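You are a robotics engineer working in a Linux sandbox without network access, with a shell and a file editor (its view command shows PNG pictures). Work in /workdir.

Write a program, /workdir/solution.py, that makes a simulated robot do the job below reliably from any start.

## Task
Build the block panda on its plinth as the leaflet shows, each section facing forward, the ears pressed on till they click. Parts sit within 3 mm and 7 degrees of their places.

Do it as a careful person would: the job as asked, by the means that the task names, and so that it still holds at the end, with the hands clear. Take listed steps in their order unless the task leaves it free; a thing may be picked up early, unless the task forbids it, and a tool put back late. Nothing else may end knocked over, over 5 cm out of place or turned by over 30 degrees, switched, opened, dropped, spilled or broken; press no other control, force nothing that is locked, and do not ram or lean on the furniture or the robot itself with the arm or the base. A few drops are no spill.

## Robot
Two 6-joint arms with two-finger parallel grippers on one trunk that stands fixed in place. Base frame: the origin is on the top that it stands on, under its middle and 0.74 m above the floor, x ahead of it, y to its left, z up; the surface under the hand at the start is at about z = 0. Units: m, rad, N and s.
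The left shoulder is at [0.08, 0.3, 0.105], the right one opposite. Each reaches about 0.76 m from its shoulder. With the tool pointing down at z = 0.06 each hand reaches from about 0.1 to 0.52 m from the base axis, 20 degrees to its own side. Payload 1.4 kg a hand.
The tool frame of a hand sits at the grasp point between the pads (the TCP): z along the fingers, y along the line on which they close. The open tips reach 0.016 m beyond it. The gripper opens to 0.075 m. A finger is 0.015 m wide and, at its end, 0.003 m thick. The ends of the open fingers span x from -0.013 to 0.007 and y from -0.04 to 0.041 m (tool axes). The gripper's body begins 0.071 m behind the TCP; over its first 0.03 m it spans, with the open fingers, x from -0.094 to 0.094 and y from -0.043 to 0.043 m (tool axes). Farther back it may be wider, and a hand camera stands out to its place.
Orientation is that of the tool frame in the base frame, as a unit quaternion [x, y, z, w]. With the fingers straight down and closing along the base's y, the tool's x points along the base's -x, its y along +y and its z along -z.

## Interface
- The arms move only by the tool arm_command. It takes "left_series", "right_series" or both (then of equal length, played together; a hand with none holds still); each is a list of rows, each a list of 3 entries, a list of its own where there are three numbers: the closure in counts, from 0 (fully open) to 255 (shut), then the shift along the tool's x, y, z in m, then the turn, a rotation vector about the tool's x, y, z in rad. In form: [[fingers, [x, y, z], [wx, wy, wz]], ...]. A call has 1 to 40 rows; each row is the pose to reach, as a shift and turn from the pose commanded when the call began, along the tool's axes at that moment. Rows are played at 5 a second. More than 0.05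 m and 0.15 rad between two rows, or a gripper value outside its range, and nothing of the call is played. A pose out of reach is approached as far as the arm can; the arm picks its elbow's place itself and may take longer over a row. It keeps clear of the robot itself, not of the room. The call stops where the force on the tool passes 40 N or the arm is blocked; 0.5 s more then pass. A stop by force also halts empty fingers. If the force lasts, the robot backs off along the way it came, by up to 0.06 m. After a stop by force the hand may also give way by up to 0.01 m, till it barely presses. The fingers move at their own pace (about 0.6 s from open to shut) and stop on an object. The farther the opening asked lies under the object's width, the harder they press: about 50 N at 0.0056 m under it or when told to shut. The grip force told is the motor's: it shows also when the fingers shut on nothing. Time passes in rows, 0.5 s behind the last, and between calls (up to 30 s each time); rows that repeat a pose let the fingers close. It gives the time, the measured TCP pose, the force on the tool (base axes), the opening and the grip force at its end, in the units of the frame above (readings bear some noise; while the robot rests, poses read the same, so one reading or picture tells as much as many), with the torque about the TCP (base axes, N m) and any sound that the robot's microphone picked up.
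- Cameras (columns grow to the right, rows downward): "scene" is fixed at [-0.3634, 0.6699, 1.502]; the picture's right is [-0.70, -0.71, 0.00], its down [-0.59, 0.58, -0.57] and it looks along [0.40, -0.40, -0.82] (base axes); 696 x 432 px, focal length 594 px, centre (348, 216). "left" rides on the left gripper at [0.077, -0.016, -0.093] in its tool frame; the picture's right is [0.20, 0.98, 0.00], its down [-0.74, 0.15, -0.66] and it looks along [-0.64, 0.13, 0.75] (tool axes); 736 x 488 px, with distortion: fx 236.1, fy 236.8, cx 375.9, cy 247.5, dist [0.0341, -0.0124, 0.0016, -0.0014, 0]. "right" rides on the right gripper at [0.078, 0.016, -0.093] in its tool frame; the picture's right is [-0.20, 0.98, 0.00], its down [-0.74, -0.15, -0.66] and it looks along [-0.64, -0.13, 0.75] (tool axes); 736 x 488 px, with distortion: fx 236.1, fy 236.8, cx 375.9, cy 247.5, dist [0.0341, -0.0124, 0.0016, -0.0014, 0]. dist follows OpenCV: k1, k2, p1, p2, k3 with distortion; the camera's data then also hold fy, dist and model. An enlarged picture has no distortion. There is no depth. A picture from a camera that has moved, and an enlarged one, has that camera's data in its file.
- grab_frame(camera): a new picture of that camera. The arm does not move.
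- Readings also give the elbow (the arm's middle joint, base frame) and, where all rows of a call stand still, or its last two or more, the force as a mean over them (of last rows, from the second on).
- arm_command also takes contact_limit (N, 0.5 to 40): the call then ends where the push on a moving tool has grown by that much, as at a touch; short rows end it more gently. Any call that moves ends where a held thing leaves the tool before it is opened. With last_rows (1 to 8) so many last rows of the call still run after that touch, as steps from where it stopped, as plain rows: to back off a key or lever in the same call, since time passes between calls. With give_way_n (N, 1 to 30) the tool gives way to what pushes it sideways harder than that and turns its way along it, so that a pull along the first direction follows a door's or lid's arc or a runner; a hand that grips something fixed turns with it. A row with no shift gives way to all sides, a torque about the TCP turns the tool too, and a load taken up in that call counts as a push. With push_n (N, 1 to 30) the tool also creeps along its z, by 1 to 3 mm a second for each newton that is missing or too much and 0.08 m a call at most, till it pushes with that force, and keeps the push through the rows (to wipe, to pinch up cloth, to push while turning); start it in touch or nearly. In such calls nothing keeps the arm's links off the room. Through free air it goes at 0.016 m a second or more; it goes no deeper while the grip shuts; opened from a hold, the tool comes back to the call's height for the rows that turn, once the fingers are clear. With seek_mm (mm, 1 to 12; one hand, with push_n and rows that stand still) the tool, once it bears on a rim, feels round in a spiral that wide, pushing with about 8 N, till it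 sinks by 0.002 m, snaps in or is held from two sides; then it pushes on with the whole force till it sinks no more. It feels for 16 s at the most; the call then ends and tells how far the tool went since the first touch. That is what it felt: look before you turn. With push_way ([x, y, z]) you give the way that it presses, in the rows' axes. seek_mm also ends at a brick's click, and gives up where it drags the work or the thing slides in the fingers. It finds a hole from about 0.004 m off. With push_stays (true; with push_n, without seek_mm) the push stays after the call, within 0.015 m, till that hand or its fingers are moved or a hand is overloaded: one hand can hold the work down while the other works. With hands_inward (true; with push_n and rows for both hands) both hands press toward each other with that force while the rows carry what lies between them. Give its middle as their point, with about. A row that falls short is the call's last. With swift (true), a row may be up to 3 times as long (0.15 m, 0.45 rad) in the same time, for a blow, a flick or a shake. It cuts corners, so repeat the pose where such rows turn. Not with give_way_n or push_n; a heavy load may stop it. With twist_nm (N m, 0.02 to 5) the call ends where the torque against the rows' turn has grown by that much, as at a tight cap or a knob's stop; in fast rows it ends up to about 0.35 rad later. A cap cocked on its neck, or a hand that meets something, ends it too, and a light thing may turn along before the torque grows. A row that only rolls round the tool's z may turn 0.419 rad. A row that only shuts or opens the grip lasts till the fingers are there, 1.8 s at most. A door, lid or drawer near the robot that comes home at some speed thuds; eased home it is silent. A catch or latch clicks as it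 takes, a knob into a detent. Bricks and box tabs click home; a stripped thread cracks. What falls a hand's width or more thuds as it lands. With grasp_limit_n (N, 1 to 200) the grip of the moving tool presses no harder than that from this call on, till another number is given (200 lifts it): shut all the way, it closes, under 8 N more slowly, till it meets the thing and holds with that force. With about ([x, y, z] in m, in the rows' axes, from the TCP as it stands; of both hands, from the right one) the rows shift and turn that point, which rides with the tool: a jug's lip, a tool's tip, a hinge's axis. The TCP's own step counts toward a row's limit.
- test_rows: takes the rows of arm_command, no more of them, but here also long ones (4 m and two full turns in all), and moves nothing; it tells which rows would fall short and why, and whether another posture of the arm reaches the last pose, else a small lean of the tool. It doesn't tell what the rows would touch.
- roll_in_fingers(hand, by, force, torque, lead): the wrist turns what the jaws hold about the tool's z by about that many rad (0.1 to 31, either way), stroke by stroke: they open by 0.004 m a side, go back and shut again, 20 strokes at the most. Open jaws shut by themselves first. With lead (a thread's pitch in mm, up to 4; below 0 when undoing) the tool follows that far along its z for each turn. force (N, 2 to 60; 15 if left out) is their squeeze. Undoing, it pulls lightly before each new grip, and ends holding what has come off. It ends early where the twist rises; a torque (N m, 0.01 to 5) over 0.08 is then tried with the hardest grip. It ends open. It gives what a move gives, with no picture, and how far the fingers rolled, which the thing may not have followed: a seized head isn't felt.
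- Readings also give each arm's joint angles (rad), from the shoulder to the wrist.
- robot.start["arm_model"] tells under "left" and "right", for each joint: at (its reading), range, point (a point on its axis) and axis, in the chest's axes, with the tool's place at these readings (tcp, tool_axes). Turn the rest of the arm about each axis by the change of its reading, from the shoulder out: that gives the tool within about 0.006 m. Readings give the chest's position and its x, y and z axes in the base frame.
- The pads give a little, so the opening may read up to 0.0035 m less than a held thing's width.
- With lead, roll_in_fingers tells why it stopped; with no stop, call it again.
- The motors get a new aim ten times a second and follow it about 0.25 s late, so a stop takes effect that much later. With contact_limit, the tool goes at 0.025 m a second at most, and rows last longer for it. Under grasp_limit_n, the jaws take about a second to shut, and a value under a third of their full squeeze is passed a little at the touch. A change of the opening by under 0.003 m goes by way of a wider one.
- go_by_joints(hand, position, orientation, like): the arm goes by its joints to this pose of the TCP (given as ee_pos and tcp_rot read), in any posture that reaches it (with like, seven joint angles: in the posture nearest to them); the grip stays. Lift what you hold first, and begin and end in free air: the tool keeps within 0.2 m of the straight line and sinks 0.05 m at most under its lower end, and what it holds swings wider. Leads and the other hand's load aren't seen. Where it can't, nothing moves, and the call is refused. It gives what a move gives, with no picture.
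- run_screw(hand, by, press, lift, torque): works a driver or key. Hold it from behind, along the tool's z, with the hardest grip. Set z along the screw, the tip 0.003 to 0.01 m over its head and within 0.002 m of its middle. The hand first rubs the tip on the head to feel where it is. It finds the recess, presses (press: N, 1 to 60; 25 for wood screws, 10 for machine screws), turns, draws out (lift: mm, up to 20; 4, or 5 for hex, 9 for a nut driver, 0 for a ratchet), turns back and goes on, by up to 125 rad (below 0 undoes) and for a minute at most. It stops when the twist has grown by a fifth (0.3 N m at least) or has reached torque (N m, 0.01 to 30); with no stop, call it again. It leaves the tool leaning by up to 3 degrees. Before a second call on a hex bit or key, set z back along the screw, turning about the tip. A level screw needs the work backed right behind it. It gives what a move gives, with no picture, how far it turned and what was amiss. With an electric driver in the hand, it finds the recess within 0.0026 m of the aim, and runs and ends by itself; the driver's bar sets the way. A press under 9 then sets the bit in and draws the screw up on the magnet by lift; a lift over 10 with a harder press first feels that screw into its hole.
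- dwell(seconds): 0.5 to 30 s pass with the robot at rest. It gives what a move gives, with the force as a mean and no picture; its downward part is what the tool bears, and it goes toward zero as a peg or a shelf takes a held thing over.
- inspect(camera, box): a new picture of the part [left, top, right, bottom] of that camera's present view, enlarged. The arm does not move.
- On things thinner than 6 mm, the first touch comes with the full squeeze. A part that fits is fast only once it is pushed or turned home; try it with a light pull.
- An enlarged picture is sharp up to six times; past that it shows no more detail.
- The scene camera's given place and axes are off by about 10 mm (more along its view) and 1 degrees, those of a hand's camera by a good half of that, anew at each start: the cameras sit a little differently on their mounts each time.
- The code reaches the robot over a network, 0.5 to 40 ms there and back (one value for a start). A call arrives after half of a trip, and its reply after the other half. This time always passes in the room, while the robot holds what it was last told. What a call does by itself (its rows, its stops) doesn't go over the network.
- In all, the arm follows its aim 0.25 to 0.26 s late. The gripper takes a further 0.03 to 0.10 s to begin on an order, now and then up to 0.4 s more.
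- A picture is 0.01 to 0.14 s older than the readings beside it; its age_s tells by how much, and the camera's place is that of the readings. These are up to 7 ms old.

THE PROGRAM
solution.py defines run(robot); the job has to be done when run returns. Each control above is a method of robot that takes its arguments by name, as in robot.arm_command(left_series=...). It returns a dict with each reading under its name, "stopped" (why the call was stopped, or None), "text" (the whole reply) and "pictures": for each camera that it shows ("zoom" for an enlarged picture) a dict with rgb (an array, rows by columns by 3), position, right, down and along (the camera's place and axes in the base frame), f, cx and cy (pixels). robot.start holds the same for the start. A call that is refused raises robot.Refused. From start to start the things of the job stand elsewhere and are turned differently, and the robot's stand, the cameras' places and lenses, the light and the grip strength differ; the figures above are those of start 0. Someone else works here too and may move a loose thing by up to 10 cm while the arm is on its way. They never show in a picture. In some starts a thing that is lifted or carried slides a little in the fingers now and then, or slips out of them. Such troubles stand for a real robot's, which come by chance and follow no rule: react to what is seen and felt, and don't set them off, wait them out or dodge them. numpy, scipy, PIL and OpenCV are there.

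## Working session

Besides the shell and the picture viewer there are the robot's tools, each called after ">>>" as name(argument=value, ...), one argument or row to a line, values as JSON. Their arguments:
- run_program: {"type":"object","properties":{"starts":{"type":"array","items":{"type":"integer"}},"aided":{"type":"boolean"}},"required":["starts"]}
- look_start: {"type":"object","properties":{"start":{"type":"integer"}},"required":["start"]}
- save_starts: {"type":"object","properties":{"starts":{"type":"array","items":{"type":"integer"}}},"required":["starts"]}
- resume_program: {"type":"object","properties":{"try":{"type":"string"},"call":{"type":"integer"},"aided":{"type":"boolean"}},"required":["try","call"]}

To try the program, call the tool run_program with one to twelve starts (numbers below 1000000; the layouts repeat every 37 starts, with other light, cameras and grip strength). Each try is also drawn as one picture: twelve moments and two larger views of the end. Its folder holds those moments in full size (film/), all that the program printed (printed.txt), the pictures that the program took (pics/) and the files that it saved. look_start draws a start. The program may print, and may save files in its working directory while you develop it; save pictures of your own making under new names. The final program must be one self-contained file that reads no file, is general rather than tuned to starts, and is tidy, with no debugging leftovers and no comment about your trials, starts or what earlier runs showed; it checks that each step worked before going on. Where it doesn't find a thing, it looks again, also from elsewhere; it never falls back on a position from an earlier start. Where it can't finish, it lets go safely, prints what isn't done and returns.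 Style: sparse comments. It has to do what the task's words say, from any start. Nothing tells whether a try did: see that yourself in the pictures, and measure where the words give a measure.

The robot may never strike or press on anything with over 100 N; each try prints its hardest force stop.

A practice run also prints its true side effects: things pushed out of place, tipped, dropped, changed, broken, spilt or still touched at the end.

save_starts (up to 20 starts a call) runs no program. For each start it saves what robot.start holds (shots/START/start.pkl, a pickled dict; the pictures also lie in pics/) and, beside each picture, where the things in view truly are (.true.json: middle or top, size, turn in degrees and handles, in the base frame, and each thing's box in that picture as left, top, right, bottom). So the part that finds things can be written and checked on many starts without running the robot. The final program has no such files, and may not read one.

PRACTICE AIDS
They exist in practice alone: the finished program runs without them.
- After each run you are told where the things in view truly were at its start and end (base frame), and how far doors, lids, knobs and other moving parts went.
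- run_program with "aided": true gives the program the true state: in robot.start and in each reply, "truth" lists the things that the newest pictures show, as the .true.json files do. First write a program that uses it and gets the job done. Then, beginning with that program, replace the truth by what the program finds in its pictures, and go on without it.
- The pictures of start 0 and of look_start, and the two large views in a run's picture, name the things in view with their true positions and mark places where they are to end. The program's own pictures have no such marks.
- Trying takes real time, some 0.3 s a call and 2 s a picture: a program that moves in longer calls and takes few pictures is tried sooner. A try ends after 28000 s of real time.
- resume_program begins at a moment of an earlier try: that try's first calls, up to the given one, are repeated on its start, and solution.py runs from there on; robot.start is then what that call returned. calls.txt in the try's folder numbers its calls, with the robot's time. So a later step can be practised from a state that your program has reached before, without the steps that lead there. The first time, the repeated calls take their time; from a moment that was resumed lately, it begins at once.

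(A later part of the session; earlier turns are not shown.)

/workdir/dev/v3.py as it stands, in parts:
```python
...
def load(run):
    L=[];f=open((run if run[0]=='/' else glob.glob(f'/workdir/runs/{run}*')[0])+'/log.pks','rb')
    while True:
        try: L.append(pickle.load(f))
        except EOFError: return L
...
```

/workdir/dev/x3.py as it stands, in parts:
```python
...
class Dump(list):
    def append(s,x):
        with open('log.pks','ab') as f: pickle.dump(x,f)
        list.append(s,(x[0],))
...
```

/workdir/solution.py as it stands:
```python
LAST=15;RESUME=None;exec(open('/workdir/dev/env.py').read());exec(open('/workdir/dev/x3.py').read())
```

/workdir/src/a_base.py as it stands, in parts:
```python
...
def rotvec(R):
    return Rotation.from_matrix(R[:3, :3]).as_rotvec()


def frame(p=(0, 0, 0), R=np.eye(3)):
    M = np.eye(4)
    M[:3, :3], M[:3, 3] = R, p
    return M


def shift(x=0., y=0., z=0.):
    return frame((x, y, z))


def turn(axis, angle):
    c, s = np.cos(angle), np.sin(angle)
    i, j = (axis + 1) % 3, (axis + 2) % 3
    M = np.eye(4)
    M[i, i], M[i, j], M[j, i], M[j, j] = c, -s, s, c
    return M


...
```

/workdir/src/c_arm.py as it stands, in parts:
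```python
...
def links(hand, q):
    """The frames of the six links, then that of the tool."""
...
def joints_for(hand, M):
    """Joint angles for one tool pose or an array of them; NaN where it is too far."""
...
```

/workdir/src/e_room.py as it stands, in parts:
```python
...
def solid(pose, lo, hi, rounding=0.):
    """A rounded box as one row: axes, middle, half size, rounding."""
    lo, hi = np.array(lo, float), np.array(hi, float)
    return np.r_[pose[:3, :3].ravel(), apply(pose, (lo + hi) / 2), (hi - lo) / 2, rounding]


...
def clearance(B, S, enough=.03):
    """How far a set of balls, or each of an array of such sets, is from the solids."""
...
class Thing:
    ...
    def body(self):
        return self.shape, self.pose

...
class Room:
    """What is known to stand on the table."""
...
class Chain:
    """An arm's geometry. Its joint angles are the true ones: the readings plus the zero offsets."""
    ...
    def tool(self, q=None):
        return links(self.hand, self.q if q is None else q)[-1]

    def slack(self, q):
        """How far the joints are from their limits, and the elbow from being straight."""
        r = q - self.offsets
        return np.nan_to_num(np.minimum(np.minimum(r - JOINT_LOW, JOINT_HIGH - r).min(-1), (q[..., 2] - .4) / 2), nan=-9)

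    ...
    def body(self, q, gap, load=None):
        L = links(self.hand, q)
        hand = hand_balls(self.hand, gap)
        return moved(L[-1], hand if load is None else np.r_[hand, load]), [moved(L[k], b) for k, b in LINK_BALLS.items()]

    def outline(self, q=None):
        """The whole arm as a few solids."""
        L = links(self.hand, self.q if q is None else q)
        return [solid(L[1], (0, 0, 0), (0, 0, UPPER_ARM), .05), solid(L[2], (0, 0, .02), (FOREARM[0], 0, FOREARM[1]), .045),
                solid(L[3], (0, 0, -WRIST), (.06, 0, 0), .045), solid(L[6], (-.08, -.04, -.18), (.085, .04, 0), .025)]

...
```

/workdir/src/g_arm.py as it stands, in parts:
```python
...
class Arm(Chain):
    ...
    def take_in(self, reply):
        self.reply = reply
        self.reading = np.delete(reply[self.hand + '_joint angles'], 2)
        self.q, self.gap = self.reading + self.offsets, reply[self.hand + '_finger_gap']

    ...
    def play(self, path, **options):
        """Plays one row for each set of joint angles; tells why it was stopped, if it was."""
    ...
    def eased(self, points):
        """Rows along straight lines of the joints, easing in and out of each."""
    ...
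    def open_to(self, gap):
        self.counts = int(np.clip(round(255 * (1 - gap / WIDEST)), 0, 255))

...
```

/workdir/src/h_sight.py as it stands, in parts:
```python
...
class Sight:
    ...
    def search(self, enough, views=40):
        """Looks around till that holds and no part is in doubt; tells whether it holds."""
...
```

```bash
cd /workdir; f=runs/017_start9/detail.txt; n=$(grep -n "built 2" $f | head -1 | cut -d: -f1); sed -n "$n,$((n+20))p" $f | cut -c1-170; f=runs/017_start11/detail.txt; n=$(grep -n "built 1 " $f | head -1 | cut -d: -f1); m=$(grep -n "built 3" $f | head -1 | cut -d: -f1); sed -n "$n,${m}p" $f | grep "PLAN\|TROUB\|FORGET\|ADMIT\|contact\|grip" | cut -c1-150 | head -60
```

```text
STATE call 91 built 2 t 115 162
PLAN 2.5s ('belly', 'right', False, 2, 58, 'tilt', 27, 26)
  play r 32  err [-0.7  1.3  0.7  0.2  0.   0.3] F [ 5. -1.  2.] gap 64.7  
travel 7.5s right [ 0.61 -0.37  0.07] [-0.7  1.3  0.7  0.2  0.   0.3]
  refit 72 0.4s belly [1.03 0.94 0.27] [ 0.8  1.8  2.3 -0.2 -0.1 -0.2]
  play r 2 {'contact_limit': 20} err [-0.6  0.8  0.1 -0.2 -0.3  0.2] F [ 5. -1.  0.] gap 64.7  
  play r 7 {'contact_limit': 12} err [ 0.2 -0.3  0.9 -0.  -0.1 -0.1] F [ 2. -1.  0.] gap 64.7  
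  play r 3  err [ 0.8 -0.3  1.  -0.  -0.2 -0.3] F [-2. -0.  0.] gap 48.7  
  play r 4  err [ 0.3 -0.3 -0.8  0.1  0.2 -0. ] F [-5.  1. -1.] gap 48.7  
  refit 73 3.3s belly [1.01 0.96 0.1 ] [-1.5  0.5 -0.4 -1.8 -3.  10. ]
TROUBLE the belly does not lie in the fingers as it should
  play r 3  err [-0.1 -0.1 -0.  -0.   0.   0.1] F [-4.  0. -2.] gap 48.7  
TROUBLE there is no place to set the belly down
  play r 3  err [0. 0. 0. 0. 0. 0.] F [-2.  0. -0.] gap 48.7  
TROUBLE there is no place to set the belly down
  play r 3  err [ 0.1 -0.  -0.7  0.   0.1 -0. ] F [-0.  1. -1.] gap 48.7  
TROUBLE there is no place to set the belly down
  play r 3  err [0. 0. 0. 0. 0. 0.] F [-1.  1. -0.] gap 48.7  
TROUBLE there is no place to set the belly down
  play r 3  err [0. 0. 0. 0. 0. 0.] F [-0.  0. -0.] gap 48.7  
TROUBLE there is no place to set the belly down
PLAN 8.4s ('hip', 'left', False, 2, 42, 'tilt', 12, 12)
  play l 4 {'contact_limit': 20} err [ 0.1  3.7 23.8  0.4 -0.1 -0. ] F [1. 0. 1.] gap 48.1  {'left hand out of reach, approached as far as the arm can
  play l 4 {'contact_limit': 20} err [ 0.1  3.7 23.8  0.4 -0.1 -0. ] F [0. 0. 1.] gap 48.1  {'left hand out of reach, approached as far as the arm can
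  play l 4 {'contact_limit': 20} err [ 0.1  3.7 23.8  0.4 -0.1 -0. ] F [ 1. -0. -0.] gap 48.1  {'left hand out of reach, approached as far as the arm 
  play l 10 {'contact_limit': 12} err [ 0.1  3.7 52.4  0.4 -0.1 -0. ] F [0. 0. 1.] gap 48.1  {'left hand out of reach, approached as far as the arm ca
  play l 10 {'contact_limit': 12} err [ 0.1  3.7 52.4  0.4 -0.1 -0. ] F [-0. -0.  1.] gap 48.1  {'left hand out of reach, approached as far as the arm
  play l 10 {'contact_limit': 12} err [ 0.1  3.7 52.4  0.4 -0.1 -0. ] F [ 0. -0.  1.] gap 48.1  {'left hand out of reach, approached as far as the arm
TROUBLE the fingers do not get round the hip
PLAN 6.7s ('hip', 'right', False, 2, 42, 'tilt', 17, 18)
TROUBLE a part has been moved
PLAN 0.3s ('hip', 'left', True, 0, 40, 'tilt', 0, 0)
TROUBLE a part has been moved
PLAN 6.5s ('hip', 'left', False, 2, 46, 'tilt', 37, 36)
  play l 12 {'contact_limit': 20} err [ 17.6  37.3  20.3  27.8 -20.    9.8] F [-1. -2.  0.] gap 52.1  {'left hand out of reach, approached as far as t
  play l 12 {'contact_limit': 20} err [ 17.7  37.3  20.3  27.8 -20.    9.8] F [-1. -1.  1.] gap 52.1  {'left hand out of reach, approached as far as t
  play l 12 {'contact_limit': 20} err [ 17.7  37.3  20.3  27.8 -20.    9.8] F [-1. -2.  1.] gap 52.1  {'left hand out of reach, approached as far as t
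  play l 12 {'contact_limit': 12} err [ 17.7  37.3  50.1  27.8 -20.    9.8] F [-0. -1.  1.] gap 52.1  {'left hand out of reach, approached as far as t
  play l 12 {'contact_limit': 12} err [ 17.7  37.3  50.1  27.8 -20.    9.8] F [-0. -2. -0.] gap 52.1  {'left hand out of reach, approached as far as t
  play l 12 {'contact_limit': 12} err [ 17.7  37.3  50.1  27.8 -20.    9.8] F [-0. -0.  1.] gap 52.1  {'left hand out of reach, approached as far as t
TROUBLE the fingers do not get round the hip
PLAN 6.7s ('hip', 'left', False, 2, 48, 'tilt', 10, 11)
  play l 3 {'contact_limit': 20} err [-0.5 -4.9 19.3 -2.2 -0.2  0.1] F [ 1. -1.  1.] gap 54.0  {'left hand out of reach, approached as far as the arm 
  play l 3 {'contact_limit': 20} err [-0.5 -4.9 19.3 -2.2 -0.2  0.1] F [-1. -1.  1.] gap 54.0  {'left hand out of reach, approached as far as the arm 
  play l 3 {'contact_limit': 20} err [-0.5 -4.9 19.3 -2.2 -0.2  0.1] F [ 1. -0.  0.] gap 54.0  {'left hand out of reach, approached as far as the arm 
  play l 9 {'contact_limit': 12} err [-0.5 -4.9 45.  -2.2 -0.2  0.1] F [ 1.  0. -1.] gap 54.0  {'left hand out of reach, approached as far as the arm 
  play l 9 {'contact_limit': 12} err [-0.5 -4.9 45.  -2.2 -0.2  0.1] F [ 0. -0.  0.] gap 54.0  {'left hand out of reach, approached as far as the arm 
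  play l 9 {'contact_limit': 12} err [-0.5 -4.9 45.  -2.2 -0.2  0.1] F [-1. -1.  0.] gap 54.0  {'left hand out of reach, approached as far as the arm 
TROUBLE the fingers do not get round the hip
PLAN 1.1s ('hip', 'left', True, 1, 40, 'tilt', 0, 0)
  play l 3 {'contact_limit': 20} err [-0.5  0.5  0.8  0.4 -0.1 -0.4] F [-0. -2.  1.] gap 45.9  
  play l 6 {'contact_limit': 12} err [ 1.6  0.7  8.2 -0.1 -0.1 -0.2] F [-1.  0.  1.] gap 45.9  {'left hand out of reach, approached as far as the arm 
  play l 3 {'contact_limit': 12} err [ 0.4 -1.1  0.9 -0.2 -0.1 -0.4] F [ 1. -0.  2.] gap 45.9  
 grip [-3.46  1.24  3.32 -1.26 -9.65  0.37]
  play l 4 {'contact_limit': 20} err [ 0.9  0.1 -0.5 -0.1 -0.1 -0. ] F [ 6. -5.  1.] gap 39.4  
  play l 4 {'contact_limit': 20} err [-0.4  0.2  0.4  0.2  0.1 -0.3] F [ 3. -3.  0.] gap 39.4  
  play l 4 {'contact_limit': 20} err [-0.3  0.  -0.4  0.1  0.1 -0.2] F [ 3. -2.  0.] gap 39.4  
  play l 4 {'contact_limit': 20} err [-0.2 -0.3  0.5 -0.  -0.   0.1] F [ 3. -3.  0.] gap 39.4  
  play l 4 {'contact_limit': 20} err [ 0.2  0.2 -0.4 -0.2 -0.1  0.1] F [-5.  4. -1.] gap 39.4  
  play l 4 {'contact_limit': 20} err [ 0.  -0.2  0.4  0.1 -0.   0.1] F [ 3. -2. -0.] gap 39.4  
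  play l 4 {'contact_limit': 20} err [0.  0.  1.1 0.1 0.1 0. ] F [ 5. -5.  0.] gap 39.4  
  play l 4 {'contact_limit': 20} err [-0.8 -0.1 -1.   0.1 -0.2 -0.1] F [ 3. -3.  1.] gap 39.4  
  play l 7 {'contact_limit': 12} err [0.8 1.3 5.6 0.4 0.  0.2] F [-3.  2. -1.] gap 39.4 STOP stopped in row 7 (left hand): the force on the tool chang
  play l 3 {'contact_limit': 20} err [-0.1 -1.  -0.4  0.2  0.1 -0.1] F [ 4. -3.  0.] gap 39.4  
  play l 4 {'contact_limit': 20} err [ 0.4  0.4 -0.2  0.   0.   0. ] F [ 3. -3. -0.] gap 39.4  
  play l 4 {'contact_limit': 20} err [ 0.1 -0.6  0.1  0.   0.  -0.2] F [ 6. -6.  2.] gap 39.4  
  play l 4 {'contact_limit': 20} err [ 0.4 -0.2 -0.5 -0.2 -0.1 -0. ] F [ 2. -3. -0.] gap 39.4  
  play l 4 {'contact_limit': 20} err [-0.2  1.3  1.   0.   0.2 -0. ] F [ 3. -3.  0.] gap 39.4  
  play l 4 {'contact_limit': 20} err [ 1.  -0.4 -0.6  0.  -0.2  0.2] F [-5.  4. -2.] gap 39.4  
  play l 4 {'contact_limit': 20} err [-0.8 -0.6  0.2 -0.   0.   0.1] F [ 3. -2.  1.] gap 39.4  
  play l 4 {'contact_limit': 20} err [0.4 1.1 0.1 0.1 0.  0. ] F [-5.  5. -2.] gap 39.4  
  play l 7 {'contact_limit': 12} err [-0.7  0.1  5.9  0.2 -0.7 -0.2] F [-7.  7. -2.] gap 39.4 STOP stopped in row 7 (left hand): the force on the tool
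  play l 3 {'contact_limit': 20} err [-0.9 -0.8 -0.6 -0.   0.4 -0.1] F [-3.  1. -1.] gap 39.4  
  play l 3 {'contact_limit': 20} err [-0.2 -0.4 -1.7 -0.4  0.1  0. ] F [ 5. -6.  2.] gap 39.4  
  play l 3 {'contact_limit': 20} err [ 0.2  0.3  0.2  0.2  0.1 -0.2] F [ 3. -3. -1.] gap 39.4  
  play l 3 {'contact_limit': 20} err [ 0.3  0.5  1.1  0.2 -0.   0. ] F [-6.  5. -3.] gap 39.4  
  play l 3 {'contact_limit': 20} err [ 0.3 -0.2 -0.5  0.   0.   0.2] F [ 5. -5. -0.] gap 39.4  
  play l 3 {'contact_limit': 20} err [-1.1 -0.1  0.3 -0.2 -0.1 -0.1] F [ 4. -4.  1.] gap 39.4  
  play l 3 {'contact_limit': 20} err [-0.5  0.1 -0.6  0.2  0.3 -0.1] F [ 3. -2.  0.] gap 39.4  
  play l 3 {'contact_limit': 20} err [ 0.5  0.8  0.1 -0.2 -0.3  0. ] F [ 3. -3. -0.] gap 39.4  
  play l 7 {'contact_limit': 12} err [ 0.6  0.2  5.9 -0.1 -0.2  0. ] F [-0.  0.  1.] gap 39.4 STOP stopped in row 7 (left hand): the force on the tool
```

```bash
cd /workdir; f=runs/017_start11/detail.txt; n=$(grep -n "grip \[-3.46" $f | head -1 | cut -d: -f1); m=$(grep -n "built 2" $f | head -1 | cut -d: -f1); sed -n "$n,${m}p" $f | grep "see" | cut -c1-100; cat runs/017*/detail.txt | grep -o "out of reach.*" | sed 's/row [0-9]*//g; s/short by.*//' | cut -c48-250 | sort | uniq -c; grep -h "grip\|PLAN" runs/017_start{2,11}/detail.txt | cut -c1-80 | paste - - | head -50 | cut -c1-130
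```

```text
 see 2.9s hip [-4.8 -0.6 11.7  5.2 -5.5  1. ] own [0. 0. 0. 0.]
 see 2.3s hip [-3.3 -0.5 12.9  4.8 -5.  -0. ] own [-0. -0.  0. -0.]
 see 2.1s hip [-0.7 -1.2 14.1  5.  -5.4  0. ] own [ 0. -0.  0.  0.]
 see 2.2s hip [-0.6 -1.4 14.4  5.  -5.2  0.1] own [-0.  0.  0.  0.]
 see 2.1s hip [-1.6 -1.9 12.1  5.  -5.2 -0.1] own [0. 0. 0. 0.]
 see 4.0s hip [ 0.3  0.1  2.7  2.7 -2.5 -0.2] own [ 0.  0. -0.  0.]
 see 2.8s hip [-1.8 -1.  12.9  5.  -5.3 -0.1] own [-0. -0.  0.  0.]
 see 2.2s hip [-1.4 -0.3 13.4  5.  -5.4  0. ] own [-0. -0.  0. -0.]
 see 3.5s hip [-1.2  0.1 12.9  5.  -5.2  0.4] own [-0. -0. -0. -0.]
 see 2.9s hip [-1.3 -0.8 13.6  4.9 -5.1 -0.3] own [ 0. -0.  0.  0.]
 see 4.1s hip [-0.3  0.2  3.1  3.4 -2.6 -0.2] own [-0.  0. -0.  0.]
 see 2.9s hip [-1.8 -3.  11.2  4.5 -5.2  0.1] own [ 0. -0.  0.  0.]
 see 2.1s hip [-3.8 -0.5 14.9  4.7 -4.5  0.2] own [-0.  0.  0. -0.]
 see 2.2s hip [-3.8 -2.3 12.9  4.3 -4.7  0. ] own [-0. -0.  0. -0.]
 see 2.8s hip [-2.  -1.3 13.4  4.6 -5.  -0.1] own [ 0. -0. -0. -0.]
 see 2.3s hip [-0.4 -0.   2.6  2.4 -2.5 -0.2] own [ 0. -0.  0.  0.]
 see 2.8s hip [-1.3 -0.1 14.   5.4 -5.5  0.4] own [-0. -0.  0. -0.]
 see 2.9s hip [-0.7 -0.9 14.   5.1 -5.3 -0.1] own [ 0. -0.  0.  0.]
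 see 2.2s hip [ 0.8  0.4 13.7  5.4 -5.6 -0. ] own [ 0. -0. -0. -0.]
 see 2.1s hip [ 0.2 -0.   3.   3.1 -2.7 -0.2] own [ 0. -0. -0. -0.]
 see 3.3s hip [-0.4 -2.2 11.4  4.4 -5.  -0.1] own [-0. -0.  0.  0.]
 see 2.5s hip [-0.8 -1.5 15.3  4.9 -5.  -0.1] own [ 0. -0. -0.  0.]
 see 2.2s hip [-0.5 -3.2 12.8  4.6 -4.8  0.1] own [ 0. -0.  0.  0.]
 see 2.2s hip [ 1.  -1.8 12.3  4.4 -4.8 -0.2] own [0. 0. 0. 0.]
 see 2.0s hip [-0.   0.2  2.5  3.3 -2.1 -0.7] own [ 0.  0. -0. -0.]
 see 2.2s hip [-1.9 -1.  12.4  4.4 -5.3  0.1] own [-0. -0.  0.  0.]
 see 2.2s hip [-2.5  0.2 12.7  4.8 -5.2  0.2] own [0. 0. 0. 0.]
 see 2.2s hip [-2.   1.2 14.4  4.8 -5.1  0.2] own [-0. -0.  0. -0.]
 see 2.2s hip [-2.4  0.7 13.   4.8 -5.2  0.2] own [-0. -0.  0. -0.]
 see 2.1s hip [ 0.2  0.3  2.4  2.6 -2.1 -0.4] own [ 0.  0. -0.  0.]
 see 2.9s hip [ 0.  -0.1  0.5  0.5 -0.5 -0.8] own [-0. -0.  0.  0.]
     30 : " (: the arm would meet the robot's body; 
PLAN 0.1s ('hip', 'left', True, 0, 40, 'tilt', 24, 24)	 grip [ 0.78  0.3  -0.16  0.1   0.43  0.13]
PLAN 0.1s ('belly', 'left', True, 0, 48, 'tilt', 48, 48)	 grip [ 0.33  0.69 -0.09 -0.64  0.39  0.15]
PLAN 0.5s ('arm', 'left', True, 0, 32, 'tilt', 6, 6)	 grip [ 0.61  0.71 -1.33 -0.22 -0.5   0.33]
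PLAN 0.2s ('arm', 'right', True, 0, 32, 'tilt', -12, -12)	 grip [-0.14 -0.21 -0.48  0.08 -0.12 -0.06]
PLAN 0.6s ('leg', 'right', True, 0, 32, 'tilt', 18, 18)	 grip [ 0.85  0.53 -2.45  0.35  0.79 -0.62]
PLAN 0.1s ('leg', 'left', True, 0, 32, 'tilt', 19, 18)	 grip [-0.53  0.31 -1.37  0.14 -2.05 -0.12]
PLAN 0.6s ('foot', 'left', True, 0, 24, 'tilt', 18, 18)	 grip [-0.06  0.45  0.39  0.44  0.34  1.01]
PLAN 0.2s ('foot', 'right', True, 0, 32, 'tilt', 12, 12)	 grip [ 1.23 -0.41 -0.3   0.05  0.29 -0.37]
PLAN 0.1s ('shoulder', 'left', True, 0, 40, 'tilt', 42, 42)	 grip [ 1.86  0.66  2.45 -0.01 -0.55 -0.19]
PLAN 0.1s ('scarf', 'right', True, 0, 40, 'tilt', 25, 23)	 grip [ 0.84  0.   -0.12 -0.68  0.24 -0.5 ]
PLAN 2.7s ('snout', 'left', False, 1, 56, 'tilt', -31, -30)	 grip [ 0.74  0.11  0.81  0.03  0.21 -0.24]
PLAN 0.1s ('snout', 'left', True, 0, 56, 'tilt', 35, 36)	 grip [ 0.66  0.45 -0.46 -0.61 -0.1   0.16]
PLAN 3.3s ('eyes', 'right', False, 2, 50, 'tilt', 12, 12)	 grip [ 1.   -0.43 -0.72  1.35  0.01 -1.4 ]
PLAN 0.0s ('eyes', 'right', True, 0, 48, 'tilt', 41, 41)	 grip [ 3.42 -0.24  4.08 -0.28 -0.23 -0.5 ]
PLAN 0.0s ('head', 'right', True, 0, 48, 'tilt', 42, 43)	 grip [-1.16 -0.06  0.81 -0.39 -0.19 -0.42]
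PLAN 0.2s ('ear', 'left', True, 0, 24, 'tilt', 48, 48)	 grip [ 0.3   0.24 -1.88  0.21  1.23  0.3 ]
PLAN 0.0s ('ear', 'left', True, 0, 24, 'tilt', 47, 49)	 grip [ 1.39  0.53  0.26 -0.04 -0.49  0.74]
PLAN 8.4s ('hip', 'left', False, 2, 42, 'tilt', 12, 12)	PLAN 6.7s ('hip', 'right', False, 2, 42, 'tilt', 17, 18)
PLAN 0.3s ('hip', 'left', True, 0, 40, 'tilt', 0, 0)	PLAN 6.5s ('hip', 'left', False, 2, 46, 'tilt', 37, 36)
PLAN 6.7s ('hip', 'left', False, 2, 48, 'tilt', 10, 11)	PLAN 1.1s ('hip', 'left', True, 1, 40, 'tilt', 0, 0)
 grip [-3.46  1.24  3.32 -1.26 -9.65  0.37]	PLAN 2.5s ('belly', 'right', False, 0, 48, 'tilt', 18, 18)
 grip [ 0.65 -0.26  0.88 -0.12  0.26 -0.49]	PLAN 0.1s ('belly', 'left', True, 0, 48, 'tilt', 16, 18)
PLAN 0.1s ('belly', 'left', True, 0, 48, 'tilt', 24, 24)	 grip [ 0.36  0.53 -0.2   0.21  0.8   0.14]
PLAN 0.5s ('arm', 'left', True, 0, 32, 'tilt', 18, 18)	 grip [0.52 0.81 1.03 0.22 0.53 0.71]
PLAN 0.2s ('arm', 'right', True, 0, 32, 'tilt', 10, 11)	 grip [-1.76 -0.32  0.92 -0.13 -0.33 -0.76]
PLAN 0.3s ('leg', 'left', True, 0, 32, 'tilt', 24, 24)	 grip [ 0.57  0.63 -1.69  0.1   0.09 -0.01]
PLAN 2.9s ('leg', 'left', False, 0, 56, 'tilt', 12, 12)	 grip [-1.86  0.56  0.2   0.21 -0.37  0.69]
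PLAN 0.1s ('leg', 'left', True, 0, 32, 'tilt', 18, 18)	 grip [-0.96  1.03 -0.77 -0.59 -0.47 -0.37]
PLAN 0.4s ('foot', 'left', True, 0, 32, 'tilt', 18, 18)	 grip [ 1.34  0.91 -0.96 -1.17 -0.21 -0.59]
PLAN 0.3s ('foot', 'left', True, 0, 32, 'tilt', 1, 0)	 grip [ 0.49  0.45 -0.94 -0.16 -0.41  0.77]
PLAN 0.1s ('shoulder', 'left', True, 0, 40, 'tilt', 24, 24)	 grip [ 0.77  0.49  0.93  0.09 -0.14  0.4 ]
PLAN 0.1s ('scarf', 'left', True, 0, 40, 'tilt', 36, 37)	 grip [-0.8   0.54  0.74  0.36  0.03  0.14]
PLAN 0.1s ('snout', 'left', True, 0, 56, 'tilt', 24, 24)	 grip [ 1.65  0.23 -0.8   0.14  0.09  0.24]
PLAN 0.1s ('eyes', 'right', True, 0, 48, 'tilt', 41, 41)	 grip [ 1.99 -0.45 -0.73  0.27  0.27 -0.29]
PLAN 2.2s ('head', 'right', False, 0, 48, 'tilt', 17, 18)	 grip [ 0.26 -0.17  0.73 -0.49 -0.24 -0.23]
PLAN 0.0s ('head', 'left', True, 0, 48, 'tilt', 41, 41)	 grip [ 0.64  0.53 -1.26 -0.16  0.69 -0.14]
PLAN 0.1s ('ear', 'left', True, 0, 24, 'tilt', 36, 36)	 grip [-0.12  0.88  1.64 -0.7   0.09  0.45]
PLAN 0.0s ('ear', 'right', True, 0, 24, 'tilt', -30, -30)	 grip [-1.71 -0.13  0.61 -0.44  1.5  -0.77]
```

```bash
cd /workdir; cp solution.py dev/launch.py; cat > dev/x4.py <<'EOF'
def run(robot):
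    arms=[Arm(robot,h) for h in HANDS];room=Room()
    for a,b in zip(arms,arms[::-1]): a.other=b
    for a in arms: a.play(a.eased([PARKED]))
    for a in arms: a.take_in(arms[1].reply)
    a=arms[0];rng=np.random.default_rng(0);out=[];t0=time.time()
    T0=a.tool()
    def rows(Ms): return [[0,(inv(T0)@M)[:3,3].tolist(),rotvec(inv(T0)@M).tolist()] for M in Ms]
    M=shift(.075,.16,.1)@turn(2,-1.5)@DOWN
    r=robot.test_rows(left_series=rows([shift(z=z)@M for z in (.05,0,-.03,-.06,-.09)]));print({k:v for k,v in r.items()});print(time.time()-t0)
    M=shift(.15,.3,.1)@DOWN
    r=robot.test_rows(left_series=rows([shift(x=.2)@M,M,shift(z=-.08)@M,shift(x=-.03,z=-.08)@M,shift(x=.2)@M]));print({k:v for k,v in r.items()});print(time.time()-t0)
EOF
echo "exec(open('/workdir/dev/env.py').read());exec(open('/workdir/dev/x4.py').read())" > solution.py
```

```text
(no output)
```

>>> run_program(
  starts=[11],
)

```text
start 11: the program ran to its end; ended at 6 s after 4 calls; force stops 0; side effects: none; picture: runs/018_start11/film.png
truly, at the start (base frame, m): weighted plinth middle [0.361, 0.061, 0.022], turned -85.0 degrees; hip section middle [0.072, 0.162, 0.017], turned -122.0 degrees; belly section middle [0.392, -0.152, 0.029], turned 68.0 degrees; panda arm middle [0.076, 0.06, 0.027], turned 158.0 degrees; panda leg middle [0.207, 0.206, 0.023], turned 103.0 degrees; panda foot middle [0.202, 0.073, 0.021], turned 102.0 degrees; panda arm middle [0.09, -0.012, 0.027], turned -52.0 degrees; panda leg middle [0.314, -0.12, 0.023], turned -153.0 degrees; panda foot middle [0.069, -0.09, 0.012], turned 168.0 degrees; shoulder section middle [0.403, 0.345, 0.026], turned -90.0 degrees; panda scarf middle [0.195, -0.26, 0.023], turned -90.0 degrees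; snout section middle [0.278, 0.385, 0.026], turned -30.0 degrees; eye section middle [0.395, -0.26, 0.026], turned -90.0 degrees; head top middle [0.314, -0.283, 0.023], turned 75.0 degrees; panda ear middle [0.198, 0.493, 0.012], turned 24.0 degrees; panda ear middle [0.487, -0.23, 0.012], turned 126.0 degrees
truly, at the end (base frame, m): weighted plinth middle [0.361, 0.061, 0.022], turned -85.0 degrees; hip section middle [0.072, 0.162, 0.017], turned -122.0 degrees; belly section middle [0.392, -0.152, 0.029], turned 68.0 degrees; panda arm middle [0.076, 0.06, 0.027], turned 158.0 degrees; panda leg middle [0.207, 0.206, 0.023], turned 103.0 degrees; panda foot middle [0.202, 0.073, 0.021], turned 102.0 degrees; panda arm middle [0.09, -0.012, 0.027], turned -52.0 degrees; panda leg middle [0.314, -0.12, 0.023], turned -153.0 degrees; panda foot middle [0.069, -0.09, 0.012], turned 168.0 degrees; shoulder section middle [0.403, 0.345, 0.026], turned -90.0 degrees; panda scarf middle [0.195, -0.26, 0.023], turned -90.0 degrees; snout section middle [0.278, 0.385, 0.026], turned -30.0 degrees; eye section middle [0.395, -0.26, 0.026], turned -90.0 degrees; head top middle [0.314, -0.283, 0.023], turned 75.0 degrees; panda ear middle [0.198, 0.493, 0.012], turned 24.0 degrees; panda ear middle [0.487, -0.23, 0.012], turned 126.0 degrees
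{'stopped': None, 'text': 'left hand would fall short: row 1, 2, 3, 4, 5 (row 1: joint 4 at its end (1 is at the shoulder); short by 0.186 m and 1.326 rad; no clear posture reaches the last pose from here; it does with the tool turned by [0.262, 0.017, 0.0] rad about the base axes)', 'left hand would fall short': 'row 1, 2, 3, 4, 5 (row 1: joint 4 at its end (1 is at the shoulder); short by 0.186 m and 1.326 rad; no clear posture reaches the last pose from here; it does with the tool turned by [0.262, 0.017, 0.0] rad about the base axes)', 'pictures': {}}
0.7856836318969727
{'stopped': None, 'text': "left hand would fall short: row 2, 3, 4, 5 (row 2: the arm would meet the robot's body; short by 0.011 m and 0.0 rad; another posture of the arm reaches the last pose)", 'left hand would fall short': "row 2, 3, 4, 5 (row 2: the arm would meet the robot's body; short by 0.011 m and 0.0 rad; another posture of the arm reaches the last pose)", 'pictures': {}}
1.0699634552001953
```

```bash
cd /workdir; cat > dev/x4.py <<'EOF'
import re
def run(robot):
    arms=[Arm(robot,h) for h in HANDS];st=int(re.search(r'start(\d+)',os.getcwd()).group(1))
    for a,b in zip(arms,arms[::-1]): a.other=b;a.open_to(.045)
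    for a in arms: a.play(a.eased([PARKED]))
    for a in arms: a.take_in(arms[1].reply)
    a=arms[st%2];rng=np.random.default_rng(st);out=[];t0=time.time();T0=a.tool();s=SIDE[a.hand]
    S=np.array(STAND[1:]+a.other.outline())
    def clear(q):
        hand,(up,*rest)=a.body(q,.045);own=solid(links(a.hand,q)[1],(0,0,0),(0,0,UPPER_ARM),.045)
        return min(clearance(hand[::2],np.r_[S,[own]],.08),clearance(np.concatenate([up[5:],*rest]),S,.08))
    while time.time()-t0<520:
        M=frame(rng.uniform([-.02,-.3,.005],[.25,.5,.06])*[1,s,1])@turn(2,rng.uniform(0,7))@turn(1,rng.uniform(-45,50)*DEG)@turn(0,rng.normal()*.1)@DOWN
        q=joints_for(a.hand,M)
        if a.slack(q)<.05 or not -.04<clear(q)<-.005 or clearance(a.body(q,.045)[0],np.array(STAND[:1]))<-.015: continue
        for _ in range(30):
            q1=q+rng.normal(size=6)*.2
            if a.slack(q1)>.05 and clear(q1)>.055: break
        else: continue
        q2=np.array([q1[0],-.2,1.8,.9,1.57,q1[5]])
        path=list(np.linspace(a.q,q2,6)[1:])+list(np.linspace(q2,q1,7)[1:])
        if min(map(clear,path))<.05: continue
        fine=np.linspace(q1,q,16);k=max([0]+[i for i in range(16) if min(map(clear,fine[:i+1]))>.05]);path+=list(np.linspace(fine[k],q,29))
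        rows=[[a.counts,(inv(T0)@a.tool(p))[:3,3].tolist(),rotvec(inv(T0)@a.tool(p)).tolist()] for p in path]
        try: r=robot.test_rows(**{a.hand+'_series':rows})['text']
        except robot.Refused as e: r='refused '+str(e)
        out.append((a.hand,np.array(path),r,a.other.q))
    pickle.dump(out,open('probe.pkl','wb'));print(len(out),collections.Counter(re.sub(r'[-\d., ]+',' ',o[2].split(';')[0])[:90] for o in out).most_common(8))
EOF
```

```text
(no output)
```

>>> run_program(
  starts=[0,11],
)

```text
start 0: the program ran to its end; ended at 102 s after 1057 calls; force stops 0; side effects: none; picture: runs/019_start0/film.png
truly, at the start (base frame, m): weighted plinth middle [0.354, 0.019, 0.022], turned 14.0 degrees; hip section middle [0.101, 0.097, 0.017], turned -96.0 degrees; belly section middle [0.345, -0.139, 0.029], turned -12.0 degrees; panda arm middle [0.267, 0.282, 0.036], turned 93.0 degrees; panda leg middle [0.565, 0.295, 0.014], turned -108.0 degrees; panda foot middle [0.244, 0.171, 0.021], turned 111.0 degrees; panda arm middle [0.535, -0.269, 0.027], turned 33.0 degrees; panda leg middle [0.277, -0.214, 0.023], turned -73.0 degrees; panda foot middle [0.165, -0.28, 0.012], turned -6.0 degrees; shoulder section middle [0.424, 0.271, 0.026], turned 83.0 degrees; panda scarf middle [0.251, -0.345, 0.023], turned 21.0 degrees; snout section middle [0.35, 0.32, 0.026], turned -90.0 degrees; eye section middle [0.443, -0.246, 0.026], turned -173.0 degrees; head top middle [0.345, -0.31, 0.023], turned -90.0 degrees; panda ear middle [0.168, 0.201, 0.012], turned -175.0 degrees; panda ear middle [0.417, -0.35, 0.021], turned 179.0 degrees
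truly, at the end (base frame, m): weighted plinth middle [0.354, 0.019, 0.022], turned 14.0 degrees; hip section middle [0.101, 0.097, 0.017], turned -96.0 degrees; belly section middle [0.345, -0.139, 0.029], turned -12.0 degrees; panda leg middle [0.565, 0.295, 0.014], turned -108.0 degrees; panda arm middle [0.535, -0.269, 0.027], turned 33.0 degrees; panda leg middle [0.277, -0.214, 0.023], turned -73.0 degrees; panda foot middle [0.165, -0.28, 0.012], turned -6.0 degrees; shoulder section middle [0.424, 0.271, 0.026], turned 83.0 degrees; panda scarf middle [0.251, -0.345, 0.023], turned 21.0 degrees; snout section middle [0.35, 0.32, 0.026], turned -90.0 degrees; eye section middle [0.443, -0.246, 0.026], turned -173.0 degrees; head top middle [0.345, -0.31, 0.023], turned -90.0 degrees; panda ear middle [0.417, -0.35, 0.021], turned 179.0 degrees; red t-shirt middle [0.315, 0.699, 0.024], its own corners (two of the hem, then the upper outer ends) [[0.345, 0.706, 0.001], [0.323, 0.718, 0.001], [0.266, 0.675, 0.001], [0.331, 0.779, 0.007]], the middle of its top edge [0.316, 0.638, 0.01], 23% lying open
1055 [("left hand would fall short: row (row : the arm would meet the robot's body", 801), ('every row is in reach', 147), ('left hand would fall short: row (row : joint at its end ( is at the shoulder)', 83), ('left hand would fall short: row (row : the arm would meet the other arm', 21), ("left hand would fall short: row (row : the arm can't take that pose from this posture", 3)]

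start 11: the program ran to its end; ended at 112 s after 1039 calls; force stops 0; side effects: none; picture: runs/019_start11/film.png
truly, at the start (base frame, m): weighted plinth middle [0.361, 0.061, 0.022], turned -85.0 degrees; hip section middle [0.072, 0.162, 0.017], turned -122.0 degrees; belly section middle [0.392, -0.152, 0.029], turned 68.0 degrees; panda arm middle [0.076, 0.06, 0.027], turned 158.0 degrees; panda leg middle [0.207, 0.206, 0.023], turned 103.0 degrees; panda foot middle [0.202, 0.073, 0.021], turned 102.0 degrees; panda arm middle [0.09, -0.012, 0.027], turned -52.0 degrees; panda leg middle [0.314, -0.12, 0.023], turned -153.0 degrees; panda foot middle [0.069, -0.09, 0.012], turned 168.0 degrees; shoulder section middle [0.403, 0.345, 0.026], turned -90.0 degrees; panda scarf middle [0.195, -0.26, 0.023], turned -90.0 degrees; snout section middle [0.278, 0.385, 0.026], turned -30.0 degrees; eye section middle [0.395, -0.26, 0.026], turned -90.0 degrees; head top middle [0.314, -0.283, 0.023], turned 75.0 degrees; panda ear middle [0.198, 0.493, 0.012], turned 24.0 degrees; panda ear middle [0.487, -0.23, 0.012], turned 126.0 degrees
truly, at the end (base frame, m): weighted plinth middle [0.361, 0.061, 0.022], turned -85.0 degrees; hip section middle [0.072, 0.162, 0.017], turned -122.0 degrees; belly section middle [0.392, -0.152, 0.029], turned 68.0 degrees; panda arm middle [0.076, 0.06, 0.027], turned 158.0 degrees; panda leg middle [0.207, 0.206, 0.023], turned 103.0 degrees; panda foot middle [0.202, 0.073, 0.021], turned 102.0 degrees; panda arm middle [0.09, -0.012, 0.027], turned -52.0 degrees; panda leg middle [0.314, -0.12, 0.023], turned -153.0 degrees; panda foot middle [0.069, -0.09, 0.012], turned 168.0 degrees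; shoulder section middle [0.403, 0.345, 0.026], turned -90.0 degrees; panda scarf middle [0.195, -0.26, 0.023], turned -90.0 degrees; snout section middle [0.278, 0.385, 0.026], turned -30.0 degrees; eye section middle [0.395, -0.26, 0.026], turned -90.0 degrees; head top middle [0.314, -0.283, 0.023], turned 75.0 degrees; panda ear middle [0.198, 0.493, 0.012], turned 24.0 degrees; panda ear middle [0.487, -0.23, 0.012], turned 126.0 degrees
1037 [("right hand would fall short: row (row : the arm would meet the robot's body", 809), ('every row is in reach', 117), ('right hand would fall short: row (row : joint at its end ( is at the shoulder)', 84), ('right hand would fall short: row (row : the arm would meet the other arm', 26), ("right hand would fall short: row (row : the arm can't take that pose from this posture", 1)]
```

```bash
cd /workdir; cp dev/launch.py solution.py; cat > dev/k1.py <<'EOF'
exec(open('/workdir/dev/env.py').read());import re
D=[x for r in ('019_start0','019_start11') for x in pickle.load(open(f'/workdir/runs/{r}/probe.pkl','rb'))]
B=[];OK=[]
for h,path,r,oq in D:
    m=re.search(r'\(row (\d+): ([^;]*)',r)
    if not m: OK.append(path[-1]);continue
    k=int(m.group(1))-1
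    if 'meet' in m.group(2) and k>11: B.append((path[k-1],path[k],'other' in m.group(2)))
    elif 'meet' in m.group(2): B.append((None,path[k],0))
print(len(B),sum(b[0] is None for b in B));B=[b for b in B if b[0] is not None]
pickle.dump((B,OK),open('/tmp/bound.pkl','wb'))
a=Chain('left');o=Chain('right');nf=2*len(FINGER_BALLS)
rows=collections.defaultdict(list)
for q0,q1,other in B:
    q=(q0+q1)/2;hand,ls=a.body(q,.045);own=solid(links('left',q)[1],(0,0,0),(0,0,UPPER_ARM),.053)
    G=dict(finger=hand[:nf],body=hand[nf:-len(CAMERA_BALLS)],cam=hand[-len(CAMERA_BALLS):],upper=ls[0][4:],fore=ls[1],wrist=ls[2])
    S=dict(foot=STAND[1],pole=STAND[2],plate=STAND[3],mount=STAND[4],oplate=STAND[5],omount=STAND[6],own=own,oupper=o.outline()[0],ofore=o.outline()[1])
    c={(g,s):float(clearance(G[g],S[s][None],.1)) for g in G for s in S if not(s=='own' and g in('upper','fore'))}
    k=min(c,key=c.get);rows[k].append(c[k]/MM)
for k,v in sorted(rows.items(),key=lambda kv:-len(kv[1])): print(k,len(v),np.percentile(v,[2,10,50,90,98]).round())
EOF
python dev/k1.py
```

```text
1657 10
('cam', 'own') 532 [-26. -20. -12.  -2.  19.]
('body', 'own') 471 [-23. -19. -11.   7.  16.]
('finger', 'own') 139 [-12. -11.  -8.   8.  16.]
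('finger', 'foot') 137 [-24. -17.  -9.  -2.  35.]
('finger', 'plate') 66 [-6. -5.  5. 17. 24.]
('cam', 'pole') 38 [-44. -32. -19. -11.  -4.]
('finger', 'oupper') 37 [-21. -18.  -6.   2.  11.]
('cam', 'foot') 28 [-26. -22. -15.  -5.  -2.]
('fore', 'pole') 20 [-28. -26. -10.  14.  30.]
('body', 'foot') 20 [-21. -18. -13.  -6.  31.]
('body', 'pole') 19 [-28. -23. -17.  -0.  32.]
('body', 'omount') 18 [-13. -10.  -3.   9.  23.]
('finger', 'omount') 17 [-6. -5.  1. 12. 18.]
('wrist', 'own') 16 [-25. -22.  -3.  15.  21.]
('cam', 'mount') 15 [-13. -10.  -5.   1.   1.]
('finger', 'oplate') 13 [-6. -6.  6. 12. 21.]
('body', 'mount') 8 [-26. -22.  -6.   5.   6.]
('body', 'oupper') 8 [-21. -17.  -3.  13.  20.]
('finger', 'pole') 7 [-21. -21.  -1.  47.  49.]
('finger', 'mount') 6 [-29. -27. -10.  -3.  -0.]
('wrist', 'pole') 6 [-30. -28. -17. -15. -15.]
('cam', 'oupper') 6 [-25. -23. -15.  -2.   3.]
('wrist', 'oupper') 5 [-16. -16.  -7.  17.  26.]
('body', 'plate') 5 [-7. -7. -5.  8. 12.]
('cam', 'oplate') 4 [ 4.  4. 13. 25. 26.]
('cam', 'omount') 3 [-13. -13. -12.   9.  13.]
('wrist', 'foot') 1 [-5. -5. -5. -5. -5.]
('wrist', 'omount') 1 [-18. -18. -18. -18. -18.]
('cam', 'plate') 1 [31. 31. 31. 31. 31.]
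```

```bash
cd /workdir; wc -l src/*.py dev/*.py; cat solution.py; ls runs
```

```text
    88 src/a_base.py
   165 src/b_parts.py
    61 src/c_arm.py
   407 src/d_vision.py
   223 src/e_room.py
   284 src/f_plan.py
   188 src/g_arm.py
   446 src/h_sight.py
   348 src/i_job.py
    40 dev/c1.py
    22 dev/c2.py
    15 dev/c3.py
    14 dev/c4.py
    17 dev/c5.py
    25 dev/env.py
     3 dev/f1.py
    61 dev/fake.py
    28 dev/gmm.py
    20 dev/k1.py
    45 dev/kin.py
    36 dev/labels.py
     1 dev/launch.py
     5 dev/lay.py
    35 dev/lib.py
    19 dev/show.py
     4 dev/sub.py
    11 dev/t1.py
     6 dev/t10.py
    24 dev/t11.py
    35 dev/t12.py
    16 dev/t13.py
    27 dev/t2.py
    16 dev/t3.py
    29 dev/t4.py
    36 dev/t5.py
    14 dev/t6.py
    14 dev/t7.py
    16 dev/t8.py
    11 dev/t9.py
    10 dev/v1.py
     7 dev/v2.py
    15 dev/v3.py
     7 dev/v4.py
     9 dev/x1.py
    41 dev/x2.py
    53 dev/x3.py
    28 dev/x4.py
  3025 total
LAST=15;RESUME=None;exec(open('/workdir/dev/env.py').read());exec(open('/workdir/dev/x3.py').read())
002_start1
003_start1
004_start1
005_start11
005_start9
006_start14
006_start15
006_start16
006_start3
006_start5
006_start6
007_start1
008_start1
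009_start0
010_start0
011_start0
011_start8
012_start0
013_start0
013_start1
014_start0
014_start1
015_start0
015_start1
016_start0
016_start1
017_start11
017_start2
017_start8
017_start9
018_start11
019_start0
019_start11
fake
```

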